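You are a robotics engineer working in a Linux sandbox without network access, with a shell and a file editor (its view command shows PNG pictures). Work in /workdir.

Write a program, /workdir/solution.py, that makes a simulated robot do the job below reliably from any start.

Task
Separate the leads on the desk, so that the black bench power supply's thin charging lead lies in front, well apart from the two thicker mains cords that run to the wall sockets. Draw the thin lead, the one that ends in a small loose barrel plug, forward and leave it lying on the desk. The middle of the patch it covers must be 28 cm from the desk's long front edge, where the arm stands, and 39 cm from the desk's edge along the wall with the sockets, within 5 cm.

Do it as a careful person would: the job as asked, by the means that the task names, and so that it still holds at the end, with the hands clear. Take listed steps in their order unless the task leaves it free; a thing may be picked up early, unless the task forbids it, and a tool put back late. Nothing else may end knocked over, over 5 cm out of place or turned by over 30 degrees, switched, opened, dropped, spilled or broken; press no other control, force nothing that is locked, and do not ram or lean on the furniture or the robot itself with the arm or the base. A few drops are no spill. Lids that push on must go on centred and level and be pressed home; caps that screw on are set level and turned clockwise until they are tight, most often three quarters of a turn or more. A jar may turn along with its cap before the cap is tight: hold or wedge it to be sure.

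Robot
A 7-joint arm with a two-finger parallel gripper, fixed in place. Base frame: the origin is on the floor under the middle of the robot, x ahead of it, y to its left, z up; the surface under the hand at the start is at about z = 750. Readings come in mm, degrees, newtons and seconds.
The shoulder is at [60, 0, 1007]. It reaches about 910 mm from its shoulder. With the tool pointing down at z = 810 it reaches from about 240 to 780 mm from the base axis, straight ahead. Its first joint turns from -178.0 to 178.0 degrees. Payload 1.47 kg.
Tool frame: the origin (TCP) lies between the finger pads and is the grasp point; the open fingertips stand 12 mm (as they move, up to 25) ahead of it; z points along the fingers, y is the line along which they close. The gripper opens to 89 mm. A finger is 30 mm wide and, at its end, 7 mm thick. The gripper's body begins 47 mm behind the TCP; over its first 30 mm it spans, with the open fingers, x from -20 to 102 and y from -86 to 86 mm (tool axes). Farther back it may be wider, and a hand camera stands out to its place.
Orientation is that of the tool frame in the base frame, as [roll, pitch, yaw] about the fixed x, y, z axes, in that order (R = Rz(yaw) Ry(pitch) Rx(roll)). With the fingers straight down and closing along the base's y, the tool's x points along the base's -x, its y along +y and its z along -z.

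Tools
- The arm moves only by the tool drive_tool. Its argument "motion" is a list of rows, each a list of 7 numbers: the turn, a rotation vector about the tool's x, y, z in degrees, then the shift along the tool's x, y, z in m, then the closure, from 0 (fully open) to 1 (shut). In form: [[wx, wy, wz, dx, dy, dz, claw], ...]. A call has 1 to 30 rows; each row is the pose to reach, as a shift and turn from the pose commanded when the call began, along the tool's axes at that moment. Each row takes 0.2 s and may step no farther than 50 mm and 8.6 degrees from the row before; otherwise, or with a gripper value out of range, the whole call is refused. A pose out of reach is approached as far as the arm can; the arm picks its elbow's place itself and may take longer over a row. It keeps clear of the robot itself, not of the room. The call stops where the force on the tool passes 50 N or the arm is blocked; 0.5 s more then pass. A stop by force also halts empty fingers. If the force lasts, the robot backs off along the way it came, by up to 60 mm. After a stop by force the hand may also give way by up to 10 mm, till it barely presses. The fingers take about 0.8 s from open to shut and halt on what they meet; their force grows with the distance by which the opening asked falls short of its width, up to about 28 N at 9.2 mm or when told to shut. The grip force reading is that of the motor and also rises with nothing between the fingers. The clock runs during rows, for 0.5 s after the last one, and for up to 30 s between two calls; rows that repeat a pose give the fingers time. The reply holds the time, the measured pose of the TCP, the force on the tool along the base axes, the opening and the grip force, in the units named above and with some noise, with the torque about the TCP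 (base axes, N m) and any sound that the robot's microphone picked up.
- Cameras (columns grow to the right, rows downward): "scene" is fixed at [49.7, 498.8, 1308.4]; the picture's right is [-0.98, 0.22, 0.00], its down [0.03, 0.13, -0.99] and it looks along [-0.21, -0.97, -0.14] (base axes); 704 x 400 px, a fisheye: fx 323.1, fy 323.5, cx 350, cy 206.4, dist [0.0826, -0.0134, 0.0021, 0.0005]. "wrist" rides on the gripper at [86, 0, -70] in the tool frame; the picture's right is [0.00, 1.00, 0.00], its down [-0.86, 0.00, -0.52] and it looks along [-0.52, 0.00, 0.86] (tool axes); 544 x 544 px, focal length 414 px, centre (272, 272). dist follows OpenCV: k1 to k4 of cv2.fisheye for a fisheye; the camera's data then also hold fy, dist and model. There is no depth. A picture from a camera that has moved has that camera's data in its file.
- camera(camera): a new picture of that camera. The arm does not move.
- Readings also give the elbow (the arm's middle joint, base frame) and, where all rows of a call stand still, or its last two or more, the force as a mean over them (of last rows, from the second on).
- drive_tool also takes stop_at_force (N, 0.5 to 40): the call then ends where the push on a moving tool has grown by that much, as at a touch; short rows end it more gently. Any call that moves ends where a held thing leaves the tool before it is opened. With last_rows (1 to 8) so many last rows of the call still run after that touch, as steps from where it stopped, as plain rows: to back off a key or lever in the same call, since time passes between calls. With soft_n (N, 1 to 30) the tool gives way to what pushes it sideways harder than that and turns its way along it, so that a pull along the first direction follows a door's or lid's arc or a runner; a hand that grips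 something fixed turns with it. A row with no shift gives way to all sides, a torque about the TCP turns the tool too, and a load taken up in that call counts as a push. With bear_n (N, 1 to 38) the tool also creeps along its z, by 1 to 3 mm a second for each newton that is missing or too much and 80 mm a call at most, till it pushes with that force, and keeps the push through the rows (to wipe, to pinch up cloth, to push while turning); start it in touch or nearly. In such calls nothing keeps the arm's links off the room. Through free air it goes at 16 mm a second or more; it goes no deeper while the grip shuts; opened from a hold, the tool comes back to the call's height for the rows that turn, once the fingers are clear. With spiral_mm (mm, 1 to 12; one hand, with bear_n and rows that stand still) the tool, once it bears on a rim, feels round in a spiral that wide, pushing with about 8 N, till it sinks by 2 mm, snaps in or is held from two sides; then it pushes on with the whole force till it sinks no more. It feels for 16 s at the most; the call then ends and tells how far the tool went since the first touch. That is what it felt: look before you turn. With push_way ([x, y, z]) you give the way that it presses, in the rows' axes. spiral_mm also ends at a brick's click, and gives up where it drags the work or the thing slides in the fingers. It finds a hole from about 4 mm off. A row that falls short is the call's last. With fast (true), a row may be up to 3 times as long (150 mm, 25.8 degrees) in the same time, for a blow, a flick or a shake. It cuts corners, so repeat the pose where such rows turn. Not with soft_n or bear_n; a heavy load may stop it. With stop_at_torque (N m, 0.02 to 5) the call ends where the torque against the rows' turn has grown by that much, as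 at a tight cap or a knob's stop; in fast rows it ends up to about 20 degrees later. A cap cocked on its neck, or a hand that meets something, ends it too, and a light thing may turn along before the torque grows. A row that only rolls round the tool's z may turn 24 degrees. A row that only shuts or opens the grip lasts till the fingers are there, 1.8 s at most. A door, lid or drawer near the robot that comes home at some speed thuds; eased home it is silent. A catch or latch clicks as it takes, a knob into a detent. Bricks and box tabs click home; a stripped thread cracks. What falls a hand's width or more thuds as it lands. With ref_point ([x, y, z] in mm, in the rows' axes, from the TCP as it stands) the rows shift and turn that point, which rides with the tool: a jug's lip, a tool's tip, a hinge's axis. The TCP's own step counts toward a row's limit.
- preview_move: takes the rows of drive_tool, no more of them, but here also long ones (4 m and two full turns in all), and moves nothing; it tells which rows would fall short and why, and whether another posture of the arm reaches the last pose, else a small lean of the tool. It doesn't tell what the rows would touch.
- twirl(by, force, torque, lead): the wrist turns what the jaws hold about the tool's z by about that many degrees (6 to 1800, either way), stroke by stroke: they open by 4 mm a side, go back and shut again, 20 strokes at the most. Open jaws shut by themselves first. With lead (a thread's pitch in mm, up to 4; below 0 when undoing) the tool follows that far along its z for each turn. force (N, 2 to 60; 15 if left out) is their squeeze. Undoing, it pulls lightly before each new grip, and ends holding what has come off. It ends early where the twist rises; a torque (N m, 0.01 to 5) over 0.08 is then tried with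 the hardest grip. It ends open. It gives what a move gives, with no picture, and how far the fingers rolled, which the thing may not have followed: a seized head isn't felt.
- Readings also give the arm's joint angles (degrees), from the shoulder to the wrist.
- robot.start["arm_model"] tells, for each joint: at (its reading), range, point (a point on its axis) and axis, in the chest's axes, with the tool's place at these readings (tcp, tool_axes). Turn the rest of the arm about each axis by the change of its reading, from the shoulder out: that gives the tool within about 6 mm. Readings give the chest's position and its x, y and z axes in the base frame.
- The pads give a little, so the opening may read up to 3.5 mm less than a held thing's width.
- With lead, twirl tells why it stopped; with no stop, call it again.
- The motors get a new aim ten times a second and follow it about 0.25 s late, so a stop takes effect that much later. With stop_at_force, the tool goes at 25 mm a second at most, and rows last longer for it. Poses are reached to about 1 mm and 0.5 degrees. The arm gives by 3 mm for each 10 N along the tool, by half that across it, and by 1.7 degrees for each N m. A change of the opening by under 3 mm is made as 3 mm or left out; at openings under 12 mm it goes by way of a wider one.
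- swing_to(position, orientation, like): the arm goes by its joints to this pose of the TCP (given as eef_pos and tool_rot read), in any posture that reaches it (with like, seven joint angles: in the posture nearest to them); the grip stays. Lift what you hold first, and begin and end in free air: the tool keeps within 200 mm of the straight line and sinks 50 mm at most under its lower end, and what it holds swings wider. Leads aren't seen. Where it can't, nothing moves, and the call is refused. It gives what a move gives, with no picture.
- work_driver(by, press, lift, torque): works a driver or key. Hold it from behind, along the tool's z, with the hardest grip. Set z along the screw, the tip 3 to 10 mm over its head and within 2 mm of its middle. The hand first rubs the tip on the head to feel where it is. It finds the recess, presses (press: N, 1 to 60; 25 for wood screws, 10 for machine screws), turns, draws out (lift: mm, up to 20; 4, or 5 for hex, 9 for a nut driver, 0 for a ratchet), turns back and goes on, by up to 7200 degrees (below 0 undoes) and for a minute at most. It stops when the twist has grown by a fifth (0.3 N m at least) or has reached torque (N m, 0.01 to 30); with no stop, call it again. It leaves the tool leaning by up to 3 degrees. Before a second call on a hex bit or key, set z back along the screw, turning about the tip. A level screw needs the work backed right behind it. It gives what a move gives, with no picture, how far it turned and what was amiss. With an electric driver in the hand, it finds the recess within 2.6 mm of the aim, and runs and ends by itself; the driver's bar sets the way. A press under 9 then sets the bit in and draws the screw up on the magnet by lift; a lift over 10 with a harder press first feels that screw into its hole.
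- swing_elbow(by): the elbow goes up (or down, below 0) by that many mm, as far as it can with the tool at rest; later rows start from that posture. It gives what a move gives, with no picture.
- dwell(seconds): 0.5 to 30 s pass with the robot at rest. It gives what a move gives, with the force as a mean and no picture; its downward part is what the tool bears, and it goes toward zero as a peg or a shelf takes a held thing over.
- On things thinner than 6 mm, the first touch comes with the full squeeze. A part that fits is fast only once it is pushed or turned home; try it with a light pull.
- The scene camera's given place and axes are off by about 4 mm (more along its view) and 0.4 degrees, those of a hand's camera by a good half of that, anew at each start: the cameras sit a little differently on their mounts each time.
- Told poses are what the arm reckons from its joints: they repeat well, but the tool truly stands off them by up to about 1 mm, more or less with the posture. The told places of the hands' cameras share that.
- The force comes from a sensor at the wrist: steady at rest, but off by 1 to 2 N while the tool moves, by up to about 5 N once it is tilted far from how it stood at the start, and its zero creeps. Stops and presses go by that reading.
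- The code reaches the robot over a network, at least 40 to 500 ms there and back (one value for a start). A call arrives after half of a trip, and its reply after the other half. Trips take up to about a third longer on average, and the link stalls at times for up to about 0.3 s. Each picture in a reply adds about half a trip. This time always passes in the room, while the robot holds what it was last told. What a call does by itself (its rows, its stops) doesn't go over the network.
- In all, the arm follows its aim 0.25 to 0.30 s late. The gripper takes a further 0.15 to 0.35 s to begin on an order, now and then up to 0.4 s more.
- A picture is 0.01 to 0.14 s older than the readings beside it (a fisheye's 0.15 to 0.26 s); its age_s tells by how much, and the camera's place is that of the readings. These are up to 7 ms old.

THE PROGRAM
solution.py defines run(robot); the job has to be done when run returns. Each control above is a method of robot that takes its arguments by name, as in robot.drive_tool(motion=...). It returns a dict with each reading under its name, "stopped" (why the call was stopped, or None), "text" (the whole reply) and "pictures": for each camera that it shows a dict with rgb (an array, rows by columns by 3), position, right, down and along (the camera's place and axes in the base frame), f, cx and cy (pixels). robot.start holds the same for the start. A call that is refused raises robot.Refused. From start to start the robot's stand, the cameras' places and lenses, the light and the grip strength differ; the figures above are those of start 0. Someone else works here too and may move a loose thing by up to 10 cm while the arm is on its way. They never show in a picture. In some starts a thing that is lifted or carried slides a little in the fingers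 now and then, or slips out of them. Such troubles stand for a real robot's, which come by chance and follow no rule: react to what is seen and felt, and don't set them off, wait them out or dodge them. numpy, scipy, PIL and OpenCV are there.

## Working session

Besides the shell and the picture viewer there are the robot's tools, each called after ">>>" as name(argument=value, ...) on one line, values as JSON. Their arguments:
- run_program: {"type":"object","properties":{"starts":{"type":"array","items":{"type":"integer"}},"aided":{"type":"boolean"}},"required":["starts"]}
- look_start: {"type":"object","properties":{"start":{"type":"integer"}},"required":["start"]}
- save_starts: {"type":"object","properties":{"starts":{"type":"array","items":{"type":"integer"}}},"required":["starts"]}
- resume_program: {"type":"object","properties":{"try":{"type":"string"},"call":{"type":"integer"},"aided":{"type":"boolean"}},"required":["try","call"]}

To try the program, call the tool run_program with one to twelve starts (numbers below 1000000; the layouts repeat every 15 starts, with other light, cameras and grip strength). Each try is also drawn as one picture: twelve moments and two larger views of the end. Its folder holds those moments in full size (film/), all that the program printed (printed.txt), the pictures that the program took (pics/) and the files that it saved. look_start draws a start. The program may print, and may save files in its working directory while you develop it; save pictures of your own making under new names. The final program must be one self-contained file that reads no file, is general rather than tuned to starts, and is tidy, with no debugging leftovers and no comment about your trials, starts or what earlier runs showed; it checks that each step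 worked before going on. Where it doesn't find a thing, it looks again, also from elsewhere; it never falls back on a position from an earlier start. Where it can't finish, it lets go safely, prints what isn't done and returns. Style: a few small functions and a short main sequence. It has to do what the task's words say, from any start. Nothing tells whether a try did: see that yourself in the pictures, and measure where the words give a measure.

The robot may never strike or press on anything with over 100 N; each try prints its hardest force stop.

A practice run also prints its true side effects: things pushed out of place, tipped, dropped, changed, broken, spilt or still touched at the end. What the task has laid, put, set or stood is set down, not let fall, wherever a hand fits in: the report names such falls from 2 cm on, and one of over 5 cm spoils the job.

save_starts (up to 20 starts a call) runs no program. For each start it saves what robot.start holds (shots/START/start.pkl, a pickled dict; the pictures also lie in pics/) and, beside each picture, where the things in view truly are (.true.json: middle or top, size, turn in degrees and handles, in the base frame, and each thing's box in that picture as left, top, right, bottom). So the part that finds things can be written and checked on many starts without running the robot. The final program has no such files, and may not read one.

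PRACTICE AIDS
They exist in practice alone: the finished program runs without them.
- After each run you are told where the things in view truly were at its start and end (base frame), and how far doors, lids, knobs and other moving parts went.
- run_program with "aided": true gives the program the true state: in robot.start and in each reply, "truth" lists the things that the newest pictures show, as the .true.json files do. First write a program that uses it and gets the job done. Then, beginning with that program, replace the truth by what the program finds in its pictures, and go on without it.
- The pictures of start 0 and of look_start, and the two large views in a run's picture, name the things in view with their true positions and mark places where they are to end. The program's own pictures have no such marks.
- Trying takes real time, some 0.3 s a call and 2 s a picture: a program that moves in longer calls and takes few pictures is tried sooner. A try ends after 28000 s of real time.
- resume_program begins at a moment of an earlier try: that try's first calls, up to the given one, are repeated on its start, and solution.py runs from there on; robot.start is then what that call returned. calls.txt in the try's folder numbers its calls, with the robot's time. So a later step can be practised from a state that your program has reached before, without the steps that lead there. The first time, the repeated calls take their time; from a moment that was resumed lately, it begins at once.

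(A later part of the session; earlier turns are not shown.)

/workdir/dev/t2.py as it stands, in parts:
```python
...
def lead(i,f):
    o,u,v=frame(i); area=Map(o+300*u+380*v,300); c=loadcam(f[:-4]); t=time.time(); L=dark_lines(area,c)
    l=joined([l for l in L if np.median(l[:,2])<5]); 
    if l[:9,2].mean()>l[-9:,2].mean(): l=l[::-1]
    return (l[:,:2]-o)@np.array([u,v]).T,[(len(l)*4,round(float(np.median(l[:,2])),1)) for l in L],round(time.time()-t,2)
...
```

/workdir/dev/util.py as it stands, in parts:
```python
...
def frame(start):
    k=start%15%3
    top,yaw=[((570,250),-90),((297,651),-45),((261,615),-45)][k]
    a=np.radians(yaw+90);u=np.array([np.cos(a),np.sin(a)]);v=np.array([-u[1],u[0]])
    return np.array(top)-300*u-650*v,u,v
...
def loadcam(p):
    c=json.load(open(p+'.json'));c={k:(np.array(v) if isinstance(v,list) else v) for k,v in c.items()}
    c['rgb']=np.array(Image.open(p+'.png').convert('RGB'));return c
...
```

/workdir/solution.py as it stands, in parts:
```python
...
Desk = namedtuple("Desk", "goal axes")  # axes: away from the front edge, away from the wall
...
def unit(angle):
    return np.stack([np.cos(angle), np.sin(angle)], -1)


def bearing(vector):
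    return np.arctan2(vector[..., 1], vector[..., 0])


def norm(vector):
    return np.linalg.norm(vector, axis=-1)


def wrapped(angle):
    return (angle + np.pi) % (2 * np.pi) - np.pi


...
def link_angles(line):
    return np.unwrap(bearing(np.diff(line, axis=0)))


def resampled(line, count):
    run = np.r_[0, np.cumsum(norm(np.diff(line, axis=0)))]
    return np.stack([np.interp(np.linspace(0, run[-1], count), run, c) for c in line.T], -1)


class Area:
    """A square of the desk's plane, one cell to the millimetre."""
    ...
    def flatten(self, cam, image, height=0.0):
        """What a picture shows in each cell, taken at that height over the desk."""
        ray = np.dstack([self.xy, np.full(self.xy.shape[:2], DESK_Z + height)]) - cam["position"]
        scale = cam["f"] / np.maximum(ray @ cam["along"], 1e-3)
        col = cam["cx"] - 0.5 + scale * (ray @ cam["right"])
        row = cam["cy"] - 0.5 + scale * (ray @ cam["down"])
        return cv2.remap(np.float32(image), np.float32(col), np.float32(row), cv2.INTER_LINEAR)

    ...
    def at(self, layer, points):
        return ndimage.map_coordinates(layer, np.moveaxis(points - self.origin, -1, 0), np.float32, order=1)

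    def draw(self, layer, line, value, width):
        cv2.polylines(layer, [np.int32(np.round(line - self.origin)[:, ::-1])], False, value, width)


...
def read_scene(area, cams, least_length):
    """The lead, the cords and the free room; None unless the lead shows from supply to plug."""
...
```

View /workdir/pics/o.png

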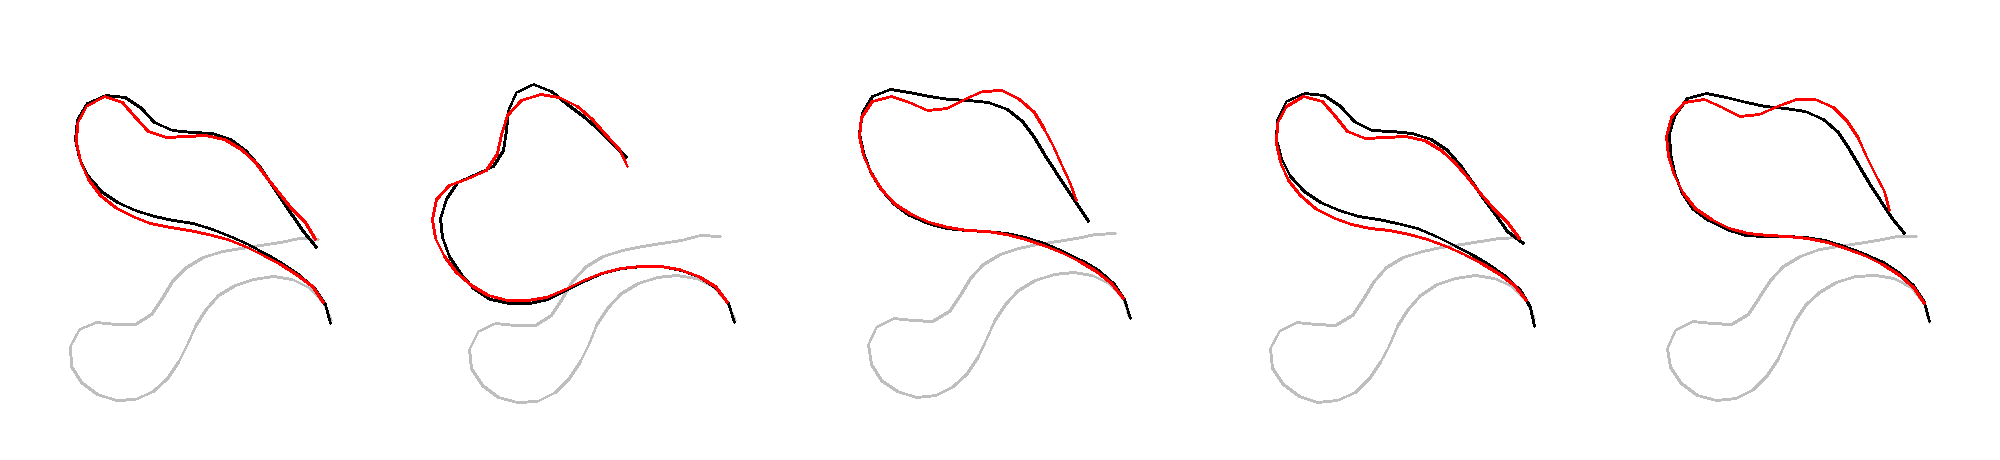

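```bash
cd /workdir && cat solution.py && cat dev/t5.py
```

```text
"""Draw the bench supply's thin charging lead forward, well clear of the mains cords.

The hand camera finds the desk's edges, the lead and the things round it. A small elastic model
of the lead chooses where to pinch it and where to draw it. The result is measured, and mended by
further drags where needed. Lengths are in mm, angles in radians, places in the base frame.
"""
from collections import namedtuple

import cv2
import numpy as np
from scipy import ndimage
from scipy.spatial.transform import Rotation

DESK_Z = 750.0
FROM_FRONT, FROM_WALL = 280.0, 390.0  # where the lead's middle is to lie
TOLERANCE, AIM = 50.0, 28.0           # the miss allowed, and the miss that is left unmended
APART = 75.0                          # least distance from the mains cords
MAX_DRAGS = 8

SHOULDER, REACH = np.array([60.0, 0.0]), 700.0  # with the fingers down
TIP, HOVER = 25.0, 150.0              # fingertips ahead of the TCP; TCP over the desk on the way
JAW, FULL_JAW = 28.0, 89.0            # opening round the lead, and the widest
BODY_HEIGHT = 60.0                    # lower things pass under the hand's body and camera
FINGER_DISCS = np.array([[0, 16, 26], [0, -16, 26]])            # tool x, y and radius
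BODY_DISCS = np.array([[0, 25, 48], [0, -25, 48], [80, 0, 42]])

LINKS = 34                            # of the lead's model
STIFFNESS = 1e6                       # bending stiffness over friction per length, mm^3

Desk = namedtuple("Desk", "goal axes")  # axes: away from the front edge, away from the wall
Scene = namedtuple("Scene", "area lead cords low_room high_room")
Drag = namedtuple("Drag", "start heading end turn")  # heading: that of the tool's x


class Unfinished(Exception):
    """The job can't be carried on."""


# Geometry

def unit(angle):
    return np.stack([np.cos(angle), np.sin(angle)], -1)


def bearing(vector):
    return np.arctan2(vector[..., 1], vector[..., 0])


def norm(vector):
    return np.linalg.norm(vector, axis=-1)


def wrapped(angle):
    return (angle + np.pi) % (2 * np.pi) - np.pi


def length(line):
    return norm(np.diff(line, axis=0)).sum()


def link_angles(line):
    return np.unwrap(bearing(np.diff(line, axis=0)))


def resampled(line, count):
    run = np.r_[0, np.cumsum(norm(np.diff(line, axis=0)))]
    return np.stack([np.interp(np.linspace(0, run[-1], count), run, c) for c in line.T], -1)


class Area:
    """A square of the desk's plane, one cell to the millimetre."""

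    def __init__(self, centre, half):
        self.origin = centre - half
        self.xy = self.origin + np.moveaxis(np.mgrid[:2 * half, :2 * half], 0, -1)

    def flatten(self, cam, image, height=0.0):
        """What a picture shows in each cell, taken at that height over the desk."""
        ray = np.dstack([self.xy, np.full(self.xy.shape[:2], DESK_Z + height)]) - cam["position"]
        scale = cam["f"] / np.maximum(ray @ cam["along"], 1e-3)
        col = cam["cx"] - 0.5 + scale * (ray @ cam["right"])
        row = cam["cy"] - 0.5 + scale * (ray @ cam["down"])
        return cv2.remap(np.float32(image), np.float32(col), np.float32(row), cv2.INTER_LINEAR)

    def in_any(self, cams, mask_of, height=0.0):
        return np.any([self.flatten(cam, mask_of(cam), height) > 0.5 for cam in cams], 0)

    def at(self, layer, points):
        return ndimage.map_coordinates(layer, np.moveaxis(points - self.origin, -1, 0), np.float32, order=1)

    def draw(self, layer, line, value, width):
        cv2.polylines(layer, [np.int32(np.round(line - self.origin)[:, ::-1])], False, value, width)


# The arm

class Arm:
    def __init__(self, robot):
        self.robot, self.state, self.claw = robot, robot.start, 0.0
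        cam, to_tool = robot.start["pictures"]["wrist"], self.rotation.inv()
        self.eye = to_tool.apply(cam["position"] - self.position)
        self.eye_axes = to_tool * Rotation.from_matrix(np.c_[cam["right"], cam["down"], cam["along"]])

    @property
    def position(self):
        return np.array(self.state["eef_pos"], float)

    @property
    def rotation(self):
        return Rotation.from_euler("xyz", self.state["tool_rot"], degrees=True)

    def move(self, position, rotation=None, step=35.0, **guard):
        """Go straight to a pose, and tell whether the hand got there."""
        to_tool = self.rotation.inv()
        shift = to_tool.apply(position - self.position)
        turn = np.zeros(3) if rotation is None else (to_tool * rotation).as_rotvec(degrees=True)
        count = int(np.clip(np.ceil(max(norm(shift) / step, norm(turn) / 7)), 1, 30))
        rows = [np.r_[turn * k / count, shift * k / count / 1000, self.claw].tolist() for k in range(1, count + 1)]
        self.state = self.robot.drive_tool(motion=rows, **guard)
        return not self.state["stopped"] and norm(self.position - position) < 6

    def to_height(self, height, **manner):
        return self.move(np.r_[self.position[:2], DESK_Z + height], **manner)

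    def grip(self, opening):
        self.claw = 1 - opening / FULL_JAW
        self.state = self.robot.drive_tool(motion=[[0, 0, 0, 0, 0, 0, self.claw]])

    def picture(self):
        return self.robot.camera(camera="wrist")["pictures"]["wrist"]

    def look(self, place, height, heading, lean=0.0):
        """A picture straight down from over a place, its top toward heading, or leaning sideways."""
        camera = Rotation.from_euler("ZXY", [heading - np.pi / 2, np.pi, lean])
        tool = camera * self.eye_axes.inv()
        self.move(np.r_[place, DESK_Z + height] - tool.apply(self.eye), tool)
        if self.state["stopped"]:
            raise Unfinished("the arm was stopped on its way to look at the desk")
        return self.picture()


def fingers_down(heading):
    return Rotation.from_euler("ZX", [heading, np.pi])


# Seeing the desk

def past_fingers(cam):
    """The part of a picture that the open fingers leave free."""
    row, col = np.indices(cam["rgb"].shape[:2])
    return (row - cam["cy"] < 0.15 * cam["f"]) | (abs(col - cam["cx"]) < 0.32 * cam["f"])


def wood(cam):
    """The pixels that have the desk top's colour, in light or shade."""
    red, green, blue = np.moveaxis(cv2.GaussianBlur(np.float32(cam["rgb"]), (0, 0), 1.0), -1, 0)
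    warmth, tint = red - blue, np.log((red + 10) / (blue + 10))
    warm = (warmth > 25) & (red > green) & (red - green < 0.6 * warmth) & past_fingers(cam)
    sure = warm & (tint > 0.5)
    if not sure.any():
        return sure
    return warm & (warmth > 0.45 * np.median(warmth[sure])) & (tint < np.median(tint[sure]) + 0.25)


def straight_edge(area, cams, angles, least_offset=-np.inf):
    """The desk's longest straight outer edge with an inward normal at one of these angles.

    Returns the normal and the points on the edge, or None.
    """
    top = ndimage.binary_opening(area.in_any(cams, wood), iterations=3)
    rim = area.xy[top & ~ndimage.binary_erosion(top | ~area.in_any(cams, past_fingers))]
    body, best, points = area.xy[::8, ::8][top[::8, ::8]], None, []
    for normal in unit(angles) if len(body) else []:
        depth, outermost = rim @ normal, np.percentile(body @ normal, 2)
        counts, cuts = np.histogram(depth[depth > least_offset], outermost + np.arange(-150, 10, 2))
        near = rim[abs(depth - cuts[counts.argmax()] - 1) < 2.5]
        if counts.any() and len(near) > len(points):
            best, points = normal, near
    if len(points) < 120:
        return None
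    across = np.linalg.eigh(np.cov(points.T))[1][:, 0]
    return across * np.sign(across @ best), points


def has_wall(area, cams, normal, points):
    """Whether a pale wall lies beyond an edge, rather than the dark floor."""
    blue = np.max([area.flatten(cam, cam["rgb"][..., 2]) for cam in cams], 0)
    beyond, within = (np.median(area.at(blue, points + step * normal)) for step in (-45, 15))
    return beyond > 1.2 * within


def find_desk(arm):
    """Find the front edge and the end at the wall, and from them the lead's goal."""
    heading = bearing(arm.position)
    arm.move(np.r_[320 * unit(heading), DESK_Z + 350])
    arm.move(arm.position, arm.rotation * Rotation.from_euler("z", -arm.state["joint angles"][6], degrees=True))
    area, cams, around = Area(np.zeros(2), 900), [], np.radians(np.arange(-75, 75, 0.5))
    for lean in (0.0, 0.4, -0.4):
        cams.append(arm.look(360 * unit(heading), 480, heading, lean))
        if front := straight_edge(area, cams, heading + around, 100):
            break
    else:
        raise Unfinished("the desk's front edge was not found")
    heading, offset = bearing(front[0]), front[1].mean(0) @ front[0]
    for depth, lean in ((200, 0.5), (120, 0.7), (280, 0.35)):
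        cams += [arm.look((offset + depth) * unit(heading), 500, heading, side * lean) for side in (-1, 1)]
        front = straight_edge(area, cams, heading + around / 20, 100)
        for side in (1, -1):
            end = straight_edge(area, cams, heading + side * np.pi / 2 + around / 20)
            if front and end and has_wall(area, cams, *end):
                axes = np.array([front[0], unit(bearing(front[0]) + side * np.pi / 2)])
                goal = [front[1].mean(0) @ axes[0] + FROM_FRONT, end[1].mean(0) @ axes[1] + FROM_WALL]
                return Desk(goal @ axes, axes)
    raise Unfinished("the desk's edge along the wall was not found")


# Seeing the leads

def thin_darkness(cam):
    """How much darker each pixel is than the desk on both sides of it, from 0 to 1."""
    red = cv2.GaussianBlur(np.float32(cam["rgb"][..., 0]), (0, 0), 0.7)
    size = int(22 * cam["f"] / (cam["position"][2] - DESK_Z)) | 1
    ground = cv2.morphologyEx(red, cv2.MORPH_CLOSE, cv2.getStructuringElement(cv2.MORPH_ELLIPSE, (size, size)))
    return (1 - red / (ground + 1)) * (ground > 0.35 * np.percentile(red, 75)) * past_fingers(cam)


def follow(area, ink, point, heading):
    """Walk along a dark line to its end."""
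    path, turns = [point], np.radians(np.arange(-36, 37, 3))
    while len(path) < 300:
        ahead = path[-1] + unit(heading + turns)[:, None] * np.arange(2, 11, 2)[:, None]
        score = area.at(ink, ahead).mean(1) - 0.1 * turns ** 2
        if score.max() < 0.26:
            break
        heading += turns[score.argmax()]
        path.append(path[-1] + 4 * unit(heading))


def dark_lines(area, cam):
    """The dark lines that a picture shows on the bare desk, each as rows of x, y and width."""
    ink, bare = area.flatten(cam, thin_darkness(cam), 2), area.flatten(cam, wood(cam))
    ridge = cv2.GaussianBlur(ink, (0, 0), 1.0)
    untraced, lines, ways = ridge.copy(), [], np.radians(np.arange(0, 180, 5))
    while untraced.max() > 0.4:
        seed = area.xy[np.unravel_index(untraced.argmax(), ink.shape)]
        way = ways[area.at(ridge, seed + unit(ways)[:, None] * np.arange(-12, 13, 3)[:, None]).sum(1).argmax()]
        line = np.vstack([follow(area, ridge, seed, way + np.pi)[::-1], follow(area, ridge, seed, way)])
        area.draw(untraced, line, 0, 22)
        if length(line) > 60:
            line = resampled(line, int(length(line) / 4))
            sideways = unit(bearing(np.gradient(line, axis=0)) + np.pi / 2)
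            across = line[:, None] + sideways[:, None] * np.arange(-8, 9)[:, None]
            if area.at(bare, across[:, [0, -1]]).min(1).mean() > 0.6:
                lines.append(np.c_[line, np.maximum(area.at(ink, across) - 0.1, 0).sum(1) / 0.7])
    return lines


def is_thin(line):
    return np.median(line[:, 2]) < 5


def charging_lead(lines):
    """The thin line that ends in a plug, plug last and joined up over short hidden stretches."""
    pieces = sorted(filter(is_thin, lines), key=len, reverse=True)
    if not pieces:
        return None
    lead = pieces[0]
    for piece in pieces[1:]:
        pairs = [(a, b) for a in (lead, lead[::-1]) for b in (piece, piece[::-1])]
        a, b = min(pairs, key=lambda pair: norm(pair[0][-1, :2] - pair[1][0, :2]))
        if norm(a[-1, :2] - b[0, :2]) < 50 and norm(a[:, :2] - b[len(b) // 2, :2]).min() > 8:
            lead = np.vstack([a, b])
    if lead[:9, 2].mean() > lead[-9:, 2].mean():
        lead = lead[::-1]
    return lead[:, :2] if lead[-9:, 2].mean() > 1.7 * np.median(lead[:, 2]) else None


def room(free, speck):
    """Each cell's distance from the nearest thing bigger than a speck; below 0 inside one."""
    things = ndimage.binary_opening(free == 0, iterations=speck)
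    return ndimage.distance_transform_edt(~things) - ndimage.distance_transform_edt(things)


def read_scene(area, cams, least_length):
    """The lead, the cords and the free room; None unless the lead shows from supply to plug."""
    traced = [dark_lines(area, cam) for cam in cams]
    high_room = room(area.in_any(cams, wood, BODY_HEIGHT), 5)
    leads = [lead for lead in map(charging_lead, traced)
             if lead is not None and length(lead) > least_length and area.at(high_room, lead[:1]) < 35]
    cords = [line[:, :2] for lines in traced for line in lines if not is_thin(line) and len(line) > 30]
    if not leads or not cords:
        return None
    lead = sorted(leads, key=length)[len(leads) // 2]
    free = np.uint8(area.in_any(cams, wood))
    area.draw(free, lead, 1, 10)
    area.draw(free, lead[-10:], 1, 26)
    lead = resampled(ndimage.gaussian_filter1d(lead, 1.5, axis=0, mode="nearest"), LINKS + 1)
    return Scene(area, lead, np.vstack(cords), room(free, 2), high_room)


def inspect(arm, desk, least_length=250.0):
    """Look at the desk round the goal from three sides, and again from elsewhere if need be."""
    area, corners = Area(desk.goal, 420), np.array([[-40, 110], [-40, -110], [60, 0]])
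    arm.grip(FULL_JAW)
    for shift, height in (((0, 0), 450), ((50, 40), 500), ((10, -40), 400)):
        cams = [arm.look(desk.goal + (corner + shift) @ desk.axes, height, bearing(desk.axes[0]))
                for corner in corners]
        if scene := read_scene(area, cams, least_length):
            return scene
    raise Unfinished("the charging lead could not be made out from end to end")


def misses(lead, desk):
    """How far from the goal lie the lead's mean place and the middle of its extent."""
    offsets = (lead - desk.goal) @ desk.axes.T
    return norm(offsets.mean(-2)), norm(offsets.min(-2) + offsets.max(-2)) / 2


def cord_gap(lead, cords):
    return norm(lead[..., None, :] - cords[::4]).min((-1, -2))


# Planning a drag

def simulate(lead, rest, link, shift, turn, steps=8):
    """The lead's shapes, step by step, as links are pinched, moved, turned and then let go.

    It is a springy chain, fixed at the supply and rubbing on the desk; each step lets it settle.
    """
    size, index = length(lead) / LINKS, np.arange(LINKS)
    bend = np.eye(LINKS) - np.eye(LINKS, k=-1)
    spring = STIFFNESS / size * bend.T @ bend
    rub = size * np.where(index < LINKS - 2, 1, 4)
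    held = (index == link[:, None]) | (index == link[:, None] - 1)

    def nodes(angles):
        return lead[0] + size * np.cumsum(unit(angles), 1)

    def onward(values):
        return np.cumsum(values[:, ::-1], 1)[:, ::-1]

    angles = np.tile(link_angles(lead), (len(link), 1))
    rest = angles[0, 0] - wrapped(angles[0, 0] - rest[0]) + rest - rest[0]
    shapes = [nodes(angles)]
    pinch = shapes[0][held].reshape(-1, 2, 2).mean(1, keepdims=True)
    lever = shapes[0] - pinch
    for step in range(1, steps + 3):
        part, holding = step / steps, held & (step <= steps)
        carried = pinch + part * shift[:, None] + norm(lever)[..., None] * unit(bearing(lever) + part * turn[:, None])
        aim = np.where(holding[..., None], carried, shapes[-1])
        for least_slip in (5.0, 0.5, 0.5, 0.5):
            slip = nodes(angles) - aim
            weight = np.where(holding, 2000.0, rub / np.maximum(norm(slip), least_slip))
            torque = size * (unit(angles + np.pi / 2) * onward(weight[..., None] * slip)).sum(-1)
            lean = np.cos(angles[:, None] - angles[..., None]) * onward(weight)[:, np.maximum.outer(index, index)]
            change = np.linalg.solve(size ** 2 * lean + spring, (torque + (angles - rest) @ spring)[..., None])[..., 0]
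            angles = angles - change / np.maximum(1, abs(change).max(1, keepdims=True) / 0.4)
        shapes.append(nodes(angles))
    return np.array(shapes)


def hand_fits(scene, place, heading):
    """Whether the hand can stand on the desk at these places, with its x at these headings."""
    fits = (norm(place - SHOULDER) < REACH) & (abs(wrapped(heading - bearing(place - SHOULDER))) < 2.2)
    for discs, layer in ((FINGER_DISCS, scene.low_room), (BODY_DISCS, scene.high_room)):
        for x, y, radius in discs:
            fits &= scene.area.at(layer, place + x * unit(heading) + y * unit(heading - np.pi / 2)) > radius
    return fits


def pinches(scene, failed):
    """Rows of link, x, y and heading at which the fingers can straddle the lead and nothing else."""
    fine, found = resampled(scene.lead, 5 * LINKS + 1), []
    for link in range(5, LINKS - 3):
        place, heading = scene.lead[link:link + 2].mean(0), link_angles(scene.lead)[link]
        along, across = abs((fine - place) @ unit(heading)), abs((fine - place) @ unit(heading + np.pi / 2))
        between = (abs(np.arange(len(fine)) / 5 - link - 0.5) < 1.5) & (across < JAW / 2 - 6)
        if (between | (along > 19) | (across > JAW / 2 + 14)).all() and all(norm(place - f) > 12 for f in failed):
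            found += [[link, *place, heading], [link, *place, heading + np.pi]]
    found = np.reshape(found, (-1, 4))
    return found[hand_fits(scene, found[:, 1:3], found[:, 3])]


def can_draw(scene, pinch, end, turn):
    """Whether the hand has room all the way, and the lead stays slack."""
    part = np.linspace(0, 1, 25)[:, None]
    way = pinch[:, 1:3] + part[..., None] * (end - pinch[:, 1:3])
    slack = norm(end - scene.lead[0]) < 0.88 * pinch[:, 0] * length(scene.lead) / LINKS
    return slack & (abs(turn) < 1.2) & hand_fits(scene, way, pinch[:, 3] + part * turn).all(0)


def drawbacks(scene, desk, shapes):
    """The cost of each drag: missing the goal, or coming near things, the cords or the lead itself."""
    final = np.concatenate([np.broadcast_to(scene.lead[0], (shapes.shape[1], 1, 2)), shapes[-1]], 1)
    mean_miss, extent_miss = misses(final, desk)
    space = scene.area.at(scene.low_room, shapes[:, :, 2:])
    crowding = np.maximum(np.minimum(space[0], 22) - space, 0).max((0, 2))
    first, second = np.triu_indices(LINKS, 4)
    tangling = np.maximum(22 - norm(shapes[1:, :, first] - shapes[1:, :, second]).min((0, 2)), 0)
    near_cords = np.maximum(APART + 20 - cord_gap(final, scene.cords), 0)
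    return np.hypot(mean_miss, 0.7 * extent_miss) + 1.5 * crowding + tangling + 0.5 * near_cords


def plan_drag(scene, desk, rest, failed):
    """Search for the best pinch, end place and turn: widely first, then round the best so far."""
    random, grips = np.random.default_rng(0), pinches(scene, failed)
    if not len(grips):
        raise Unfinished("there is no room to pinch the lead")
    grip, end, turn = np.arange(len(grips)), np.tile(desk.goal, (len(grips), 1)), np.zeros(len(grips))
    for spread in (120, 40, 20, 10):
        pick = np.r_[np.arange(len(grip)), random.integers(len(grip), size=4000)]
        scatter = random.normal(size=(len(pick), 3)) * spread * (np.arange(len(pick)) >= len(grip))[:, None]
        grip, end, turn = grip[pick], end[pick] + scatter[:, :2], turn[pick] + scatter[:, 2] / 200
        keep = np.flatnonzero(can_draw(scene, grips[grip], end, turn))[:400]
        if not len(keep):
            raise Unfinished("there is no room to draw the lead")
        grip, end, turn = grip[keep], end[keep], turn[keep]
        shapes = simulate(scene.lead, rest, np.int32(grips[grip, 0]), end - grips[grip, 1:3], turn)
        best = np.argsort(drawbacks(scene, desk, shapes) + 3 * abs(turn))[:spread // 4]
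        grip, end, turn = grip[best], end[best], turn[best]
    return Drag(grips[grip[0], 1:3], grips[grip[0], 3], end[0], turn[0])


# Handling the lead

def lead_under_hand(arm, drag):
    """Where the lead now lies at the planned pinch, or None if it is no longer there."""
    for line in dark_lines(Area(drag.start, 90), arm.picture()):
        line = line[:, :2]
        nearest = np.clip(norm(line - drag.start).argmin(), 2, len(line) - 3)
        way = bearing(line[nearest + 2] - line[nearest - 2])
        if norm(line[nearest] - drag.start) < 10 and abs(np.sin(way - drag.heading)) < 0.35:
            return line[nearest]
    return None


def pinch_lead(arm, drag):
    """Set the fingertips on the desk astride the lead and shut them; tell whether they hold it."""
    hand = fingers_down(drag.heading)
    if not arm.move(np.r_[drag.start, DESK_Z + HOVER], hand) or (place := lead_under_hand(arm, drag)) is None:
        return False
    arm.grip(JAW)
    if not arm.move(np.r_[place, DESK_Z + TIP + 8], hand, stop_at_force=4):
        return False
    arm.move(np.r_[place, DESK_Z + TIP - 6], hand, step=2, stop_at_force=3)
    arm.grip(0)
    return 1.5 < arm.state["width"] < 8


def draw_lead(arm, drag):
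    """Draw the pinched lead just over the desk, ending at any snag or slip, and set it down."""
    on_desk = arm.position[2] - DESK_Z
    arm.to_height(on_desk + 5, step=3)
    if not arm.move(np.r_[drag.end, DESK_Z + on_desk + 5], fingers_down(drag.heading + drag.turn),
                    step=8, stop_at_force=6):
        print("The drag ended early:", arm.state["stopped"])
    arm.to_height(on_desk + 1, step=2, stop_at_force=3)


def let_go(arm):
    """Open the fingers a little and lift them straight off the desk."""
    if arm.position[2] < DESK_Z + HOVER - 10:
        arm.grip(JAW)
        arm.to_height(HOVER, step=15)


def in_place(scene, desk, within):
    mean_miss, extent_miss = misses(scene.lead, desk)
    return mean_miss < within and extent_miss < min(1.4 * within, TOLERANCE) and cord_gap(scene.lead, scene.cords) > APART


def run(robot):
    arm, failed = Arm(robot), []
    try:
        desk = find_desk(arm)
        scene = inspect(arm, desk)
        rest, whole_length = link_angles(scene.lead), length(scene.lead)
        for _ in range(MAX_DRAGS):
            if in_place(scene, desk, AIM):
                break
            drag = plan_drag(scene, desk, rest, failed)
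            if pinch_lead(arm, drag):
                draw_lead(arm, drag)
            else:
                print("The lead was not caught; looking again.")
                failed.append(drag.start)
            let_go(arm)
            scene = inspect(arm, desk, 0.9 * whole_length)
        back, along = (scene.lead.mean(0) - desk.goal) @ desk.axes.T + [FROM_FRONT, FROM_WALL]
        print("Done:" if in_place(scene, desk, TOLERANCE) else "Not done:",
              f"the lead's middle lies {back:.0f} mm from the front edge and {along:.0f} mm from the edge at the wall;",
              f"the lead is {cord_gap(scene.lead, scene.cords):.0f} mm from the mains cords.")
    except (Unfinished, robot.Refused) as reason:
        let_go(arm)
        print(f"Not done: the lead is not known to lie in its place, as {reason}.")
import sys; sys.path.insert(0,'/workdir')
import util, glob, time, numpy as np, cv2
from util import loadcam, frame
from PIL import Image
import solution as S
tiles=[]
for i in (0,1,2,4,5,15,16,19,23,31):
    fs=sorted(glob.glob(f'../runs/007_start{i}/pics/*wrist.png')); cams=[loadcam(f[:-4]) for f in fs]
    o,u,v=frame(i); t=time.time()
    area=S.Area(np.zeros(2),900); around=np.radians(np.arange(-75,75,.5)); b=S.bearing(cams[1]['position'])
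    fr=S.straight_edge(area,cams[1:2],b+around,100); h=S.bearing(fr[0])
    s=f"{i} first {np.degrees(h-S.bearing(u)):.2f} {(fr[1].mean(0)-o)@u:.1f} n{len(fr[1])}"
    fr=S.straight_edge(area,cams[1:4],h+around/20,100); s+=f" | front {np.degrees(S.bearing(fr[0])-S.bearing(u)):.2f} {(fr[1].mean(0)-o)@u:.1f} n{len(fr[1])}"
    for side in (1,-1):
        e=S.straight_edge(area,cams[1:4],h+side*np.pi/2+around/20)
        if e:
            blue=np.max([area.flatten(c,c['rgb'][...,2]) for c in cams[1:4]],0); r=lambda e:np.divide(*[np.median(area.at(blue,e[1]+k*e[0])) for k in (-45,15)])
            s+=f" | side{side} {(e[1].mean(0)-o)@v:.1f} n{len(e[1])} wall {r(e):.2f} floor {r(fr):.2f}"
    print(s,round(time.time()-t,1))
    if i in (0,1,2):
        desk=S.Desk(o+260*u+354*v,np.array([u,v])); area=S.Area(desk.goal,420); t=time.time()
        sc=S.read_scene(area,cams[2:6],250); t1=time.time()
        d=S.plan_drag(sc,desk,S.link_angles(sc.lead),[]); g=S.pinches(sc,[])
        k=g[S.norm(g[:,1:3]-d.start).argmin(),0]
        sh=S.simulate(sc.lead,S.link_angles(sc.lead),np.array([int(k)]),(d.end-d.start)[None],np.array([d.turn]))
        print('   ',sorted(set(g[:,0].astype(int).tolist())),k,((d.end-o)@desk.axes.T).round(),np.degrees(d.turn).round(),S.misses(np.vstack([sc.lead[:1],sh[-1,0]]),desk),S.drawbacks(sc,desk,sh),round(t1-t,1),round(time.time()-t1,1))
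        im=area.flatten(cams[5],cams[5]['rgb']).astype(np.uint8); im[sc.low_room<0,2]=160; im[sc.high_room<0,0]=160
        area.draw(im,sc.lead,(0,255,0),1); area.draw(im,sh[-1,0],(255,0,0),2); area.draw(im,np.array([d.start,d.end]),(255,255,255),1)
        for p,hh in ((d.start,d.heading),(d.end,d.heading+d.turn)):
            for x,y,r in S.BODY_DISCS: cv2.circle(im,tuple(np.int32(p+x*S.unit(hh)+y*S.unit(hh-np.pi/2)-area.origin)[::-1].tolist()),int(r),(0,255,255),1)
        tiles.append(im[100:740,100:740])
Image.fromarray(np.hstack(tiles)).save('../pics/o.png')
```

```bash
cd /workdir && cat dev/util.py && ls runs && ls runs/007_start1 runs/007_start1/pics && cat dev/sheet.py
```

```text
import numpy as np, cv2, pickle, json
from PIL import Image
def project(cam,P):
    d=np.asarray(P,float)-np.asarray(cam['position'])
    x=d@np.asarray(cam['right']);y=d@np.asarray(cam['down']);z=d@np.asarray(cam['along'])
    if cam.get('model')=='fisheye':
        r=np.hypot(x,y)+1e-9;t=np.arctan2(r,z);k=cam['dist']
        td=t*(1+k[0]*t**2+k[1]*t**4+k[2]*t**6+k[3]*t**8)
        return np.stack([cam['cx']+cam['f']*td*x/r,cam['cy']+cam['fy']*td*y/r],-1)
    z=np.where(z>1,z,1e-3)
    return np.stack([cam['cx']+cam['f']*x/z,cam['cy']+cam['f']*y/z],-1)
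# desk frames from truth (corner of reported top)
def frame(start):
    k=start%15%3
    top,yaw=[((570,250),-90),((297,651),-45),((261,615),-45)][k]
    a=np.radians(yaw+90);u=np.array([np.cos(a),np.sin(a)]);v=np.array([-u[1],u[0]])
    return np.array(top)-300*u-650*v,u,v
def ortho(cam,fr,ur=(-100,800),vr=(-100,800),res=1.0,z=750):
    o,u,v=fr
    U,V=np.meshgrid(np.arange(*ur,res),np.arange(*vr,res),indexing='ij')
    P=np.concatenate([o+U[...,None]*u+V[...,None]*v,np.full(U.shape+(1,),z)],-1)
    p=project(cam,P).astype(np.float32)
    return cv2.remap(cam['rgb'],p[...,0],p[...,1],cv2.INTER_LINEAR)
def grid(im,ur=(-100,800),vr=(-100,800),res=1.0,step=100):
    im=im.copy()
    for a in range(int(np.ceil(ur[0]/step))*step,ur[1],step):
        r=int((a-ur[0])/res);im[r,::3]=(0,255,255);cv2.putText(im,str(a),(2,r-2),0,.4,(0,255,255))
    for a in range(int(np.ceil(vr[0]/step))*step,vr[1],step):
        c=int((a-vr[0])/res);im[::3,c]=(0,255,255);cv2.putText(im,str(a),(c+2,12),0,.4,(0,255,255))
    return im
def loadcam(p):
    c=json.load(open(p+'.json'));c={k:(np.array(v) if isinstance(v,list) else v) for k,v in c.items()}
    c['rgb']=np.array(Image.open(p+'.png').convert('RGB'));return c
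def start(i): return pickle.load(open(f'/workdir/shots/{i}/start.pkl','rb'))
002_start1
003_start10
004_start1
005_start9
007_start0
007_start1
007_start15
007_start16
007_start18
007_start19
007_start2
007_start23
007_start3
007_start31
007_start4
007_start5
runs/007_start1:
calls.txt
film
film.png
pics
printed.txt
solution.py

runs/007_start1/pics:
000_scene.json
000_scene.png
000_wrist.json
000_wrist.png
004_wrist.json
004_wrist.png
006_wrist.json
006_wrist.png
009_wrist.json
009_wrist.png
011_wrist.json
011_wrist.png
013_wrist.json
013_wrist.png
016_wrist.json
016_wrist.png
031_wrist.json
031_wrist.png
import sys,glob
from PIL import Image
d=sys.argv[1]; fs=sorted(glob.glob(d+'/pics/*wrist.png'))
n=int(sys.argv[2]) if len(sys.argv)>2 else 4
W=Image.new('RGB',(544*n,544*((len(fs)+n-1)//n)))
for i,f in enumerate(fs): W.paste(Image.open(f),(544*(i%n),544*(i//n)))
W.save('/workdir/pics/sheet.png'); print([f.split('/')[-1] for f in fs])
```

```bash
cd /workdir/dev && cat > t6.py <<'E'
import sys; sys.path.insert(0,'/workdir')
import util, glob, time, numpy as np, cv2
from util import loadcam, frame
from PIL import Image
import solution as S
tiles=[]
for i in (1,2):
    fs=sorted(glob.glob(f'../runs/007_start{i}/pics/*wrist.png')); cams=[loadcam(f[:-4]) for f in fs]
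    o,u,v=frame(i)
    desk=S.Desk(o+260*u+354*v,np.array([u,v])); area=S.Area(desk.goal,420)
    sc=S.read_scene(area,cams[2:6],250)
    fine=S.resampled(sc.lead,5*S.LINKS+1)
    for link in range(5,S.LINKS-1):
        place, heading = sc.lead[link:link + 2].mean(0), S.link_angles(sc.lead)[link]
        along, across = abs((fine - place) @ S.unit(heading)), abs((fine - place) @ S.unit(heading + np.pi / 2))
        own=(abs(np.arange(len(fine)) / 5 - link - 0.5) < 1.5)
        m=across[(~own)&(along<19)]
        s=f"{link} uv {((place-o)@desk.axes.T).round()} r {S.norm(place-S.SHOULDER):.0f} own {across[own&(along<19)].max():.1f} other {m.min() if len(m) else 99:.0f}"
        for h in (heading,heading+np.pi):
            s+=f" | h {np.degrees(S.wrapped(h-S.bearing(place-S.SHOULDER))):.0f}"
            for discs, layer in ((S.FINGER_DISCS, sc.low_room), (S.BODY_DISCS, sc.high_room)):
                for x,y,r in discs: s+=f" {float(area.at(layer,(place + x * S.unit(h) + y * S.unit(h - np.pi / 2))[None])[0])-r:.0f}"
        print(s)
    im=area.flatten(cams[5],cams[5]['rgb']).astype(np.uint8); im[sc.low_room<0,2]=160; im[sc.high_room<0,0]=160
    area.draw(im,sc.lead,(0,255,0),1)
    tiles.append(im[100:740,100:740])
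Image.fromarray(np.hstack(tiles)).save('../pics/o.png')
E
python3 t6.py
```

```text
5 uv [359. 432.] r 691 own 1.8 other 31 | h -80 23 -8 -3 -50 7 | h 100 -8 23 -50 -3 14
6 uv [367. 414.] r 697 own 2.1 other 34 | h -66 16 -14 -9 -58 16 | h 114 -14 16 -58 -9 24
7 uv [378. 398.] r 708 own 2.1 other 40 | h -49 13 -19 -10 -60 25 | h 131 -19 13 -60 -10 19
8 uv [394. 385.] r 722 own 1.7 other 43 | h -36 14 -18 -7 -51 37 | h 144 -18 14 -51 -7 10
9 uv [411. 375.] r 740 own 1.5 other 43 | h -25 19 -11 1 -39 23 | h 155 -11 19 -39 1 1
10 uv [430. 367.] r 758 own 1.2 other 47 | h -24 27 -1 11 -20 19 | h 156 -1 27 -20 11 -13
11 uv [448. 357.] r 776 own 1.6 other 55 | h -33 36 17 23 -2 7 | h 147 17 36 -2 23 -32
12 uv [463. 345.] r 791 own 2.2 other 66 | h -44 32 5 36 2 -1 | h 136 5 32 2 36 -40
13 uv [475. 329.] r 804 own 3.0 other 71 | h -59 22 -5 48 15 3 | h 121 -5 22 15 48 -23
14 uv [481. 310.] r 811 own 3.2 other 75 | h -81 18 -14 58 10 26 | h 99 -14 18 10 58 -13
15 uv [480. 290.] r 810 own 3.0 other 74 | h -100 20 -8 58 9 41 | h 80 -8 20 9 58 -6
16 uv [471. 272.] r 804 own 2.9 other 69 | h -119 29 5 62 19 20 | h 61 5 29 19 62 5
17 uv [457. 259.] r 791 own 3.6 other 68 | h -139 39 26 70 39 10 | h 41 26 39 39 70 -3
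18 uv [439. 252.] r 774 own 4.1 other 108 | h -165 51 52 77 40 21 | h 15 52 51 40 77 -0
19 uv [420. 255.] r 755 own 5.3 other 92 | h 163 61 61 78 29 56 | h -17 61 61 29 78 23
20 uv [407. 268.] r 740 own 5.2 other 69 | h 122 66 70 77 39 23 | h -58 70 66 39 77 17
21 uv [404. 287.] r 735 own 3.8 other 61 | h 90 66 92 71 65 -7 | h -90 92 66 65 71 7
22 uv [405. 307.] r 735 own 5.0 other 73 | h 93 62 74 50 48 -28 | h -87 74 62 48 50 28
23 uv [399. 325.] r 728 own 4.4 other 48 | h 127 45 66 16 44 -6 | h -53 66 45 44 16 72
24 uv [385. 339.] r 713 own 2.9 other 43 | h 149 29 60 -6 40 30 | h -31 60 29 40 -6 66
25 uv [368. 349.] r 696 own 2.1 other 43 | h 150 26 58 -13 37 43 | h -30 58 26 37 -13 57
26 uv [352. 362.] r 680 own 2.5 other 44 | h 135 25 57 -15 35 42 | h -45 57 25 35 -15 54
27 uv [340. 378.] r 669 own 2.1 other 40 | h 117 24 56 -17 31 37 | h -63 56 24 31 -17 54
28 uv [333. 396.] r 662 own 1.4 other 36 | h 104 22 54 -21 29 32 | h -76 54 22 29 -21 49
29 uv [328. 416.] r 658 own 1.0 other 33 | h 95 23 55 -21 29 16 | h -85 55 23 29 -21 42
30 uv [325. 436.] r 657 own 0.3 other 32 | h 91 26 57 -17 32 -2 | h -89 57 26 32 -17 31
31 uv [322. 456.] r 657 own 0.8 other 32 | h 90 33 63 -7 37 -21 | h -90 63 33 37 -7 19
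32 uv [318. 475.] r 657 own 1.2 other 35 | h 94 46 61 5 22 -43 | h -86 61 46 22 5 5
5 uv [357. 433.] r 639 own 1.9 other 31 | h -82 21 -10 -4 -48 6 | h 98 -10 21 -48 -4 13
6 uv [364. 414.] r 644 own 2.1 other 33 | h -67 14 -16 -10 -58 15 | h 113 -16 14 -58 -10 22
7 uv [376. 398.] r 654 own 2.1 other 40 | h -51 12 -20 -11 -61 24 | h 129 -20 12 -61 -11 19
8 uv [391. 385.] r 668 own 1.7 other 43 | h -38 13 -18 -8 -52 33 | h 142 -18 13 -52 -8 9
9 uv [408. 375.] r 685 own 1.5 other 43 | h -26 17 -13 1 -39 23 | h 154 -13 17 -39 1 0
10 uv [427. 366.] r 704 own 1.1 other 46 | h -25 24 -2 10 -22 21 | h 155 -2 24 -22 10 -13
11 uv [444. 357.] r 721 own 1.6 other 54 | h -32 35 15 22 -7 8 | h 148 15 35 -7 22 -32
12 uv [460. 344.] r 737 own 2.0 other 64 | h -43 32 7 35 -3 -1 | h 137 7 32 -3 35 -41
13 uv [472. 329.] r 750 own 3.0 other 69 | h -57 23 -4 47 12 3 | h 123 -4 23 12 47 -25
14 uv [479. 310.] r 757 own 3.3 other 74 | h -79 18 -13 57 10 30 | h 101 -13 18 10 57 -16
15 uv [478. 290.] r 758 own 3.0 other 74 | h -98 20 -9 57 8 43 | h 82 -9 20 8 57 -7
16 uv [470. 272.] r 752 own 2.9 other 71 | h -117 28 2 61 19 22 | h 63 2 28 19 61 7
17 uv [456. 258.] r 740 own 3.4 other 67 | h -136 38 23 69 40 11 | h 44 23 38 40 69 -3
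18 uv [439. 250.] r 723 own 4.1 other 108 | h -162 50 49 76 41 18 | h 18 49 50 41 76 -2
19 uv [419. 252.] r 704 own 5.1 other 92 | h 167 60 61 79 29 52 | h -13 61 60 29 79 26
20 uv [405. 265.] r 689 own 5.1 other 72 | h 126 66 68 78 38 29 | h -54 68 66 38 78 21
21 uv [402. 283.] r 683 own 4.2 other 62 | h 92 66 89 73 63 -4 | h -88 89 66 63 73 6
22 uv [403. 304.] r 682 own 4.7 other 74 | h 91 63 74 53 49 -25 | h -89 74 63 49 53 25
23 uv [399. 322.] r 676 own 4.3 other 52 | h 124 46 66 19 45 -12 | h -56 66 46 45 19 70
24 uv [385. 336.] r 663 own 3.1 other 43 | h 147 29 60 -4 40 25 | h -33 60 29 40 -4 65
25 uv [368. 347.] r 645 own 1.9 other 43 | h 150 25 57 -13 36 41 | h -30 57 25 36 -13 57
26 uv [352. 359.] r 629 own 2.6 other 44 | h 137 24 56 -15 34 41 | h -43 56 24 34 -15 54
27 uv [340. 375.] r 617 own 2.2 other 41 | h 118 23 54 -18 31 36 | h -62 54 23 31 -18 55
28 uv [332. 393.] r 610 own 1.4 other 37 | h 105 21 53 -22 28 34 | h -75 53 21 28 -22 49
29 uv [327. 413.] r 606 own 1.1 other 33 | h 95 20 52 -23 27 17 | h -85 52 20 27 -23 43
30 uv [323. 433.] r 605 own 0.3 other 32 | h 90 23 55 -19 30 -0 | h -90 55 23 30 -19 31
31 uv [321. 453.] r 605 own 0.5 other 32 | h 89 29 59 -9 35 -19 | h -91 59 29 35 -9 19
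32 uv [317. 472.] r 605 own 0.6 other 34 | h 91 42 63 3 23 -39 | h -89 63 42 23 3 7
```

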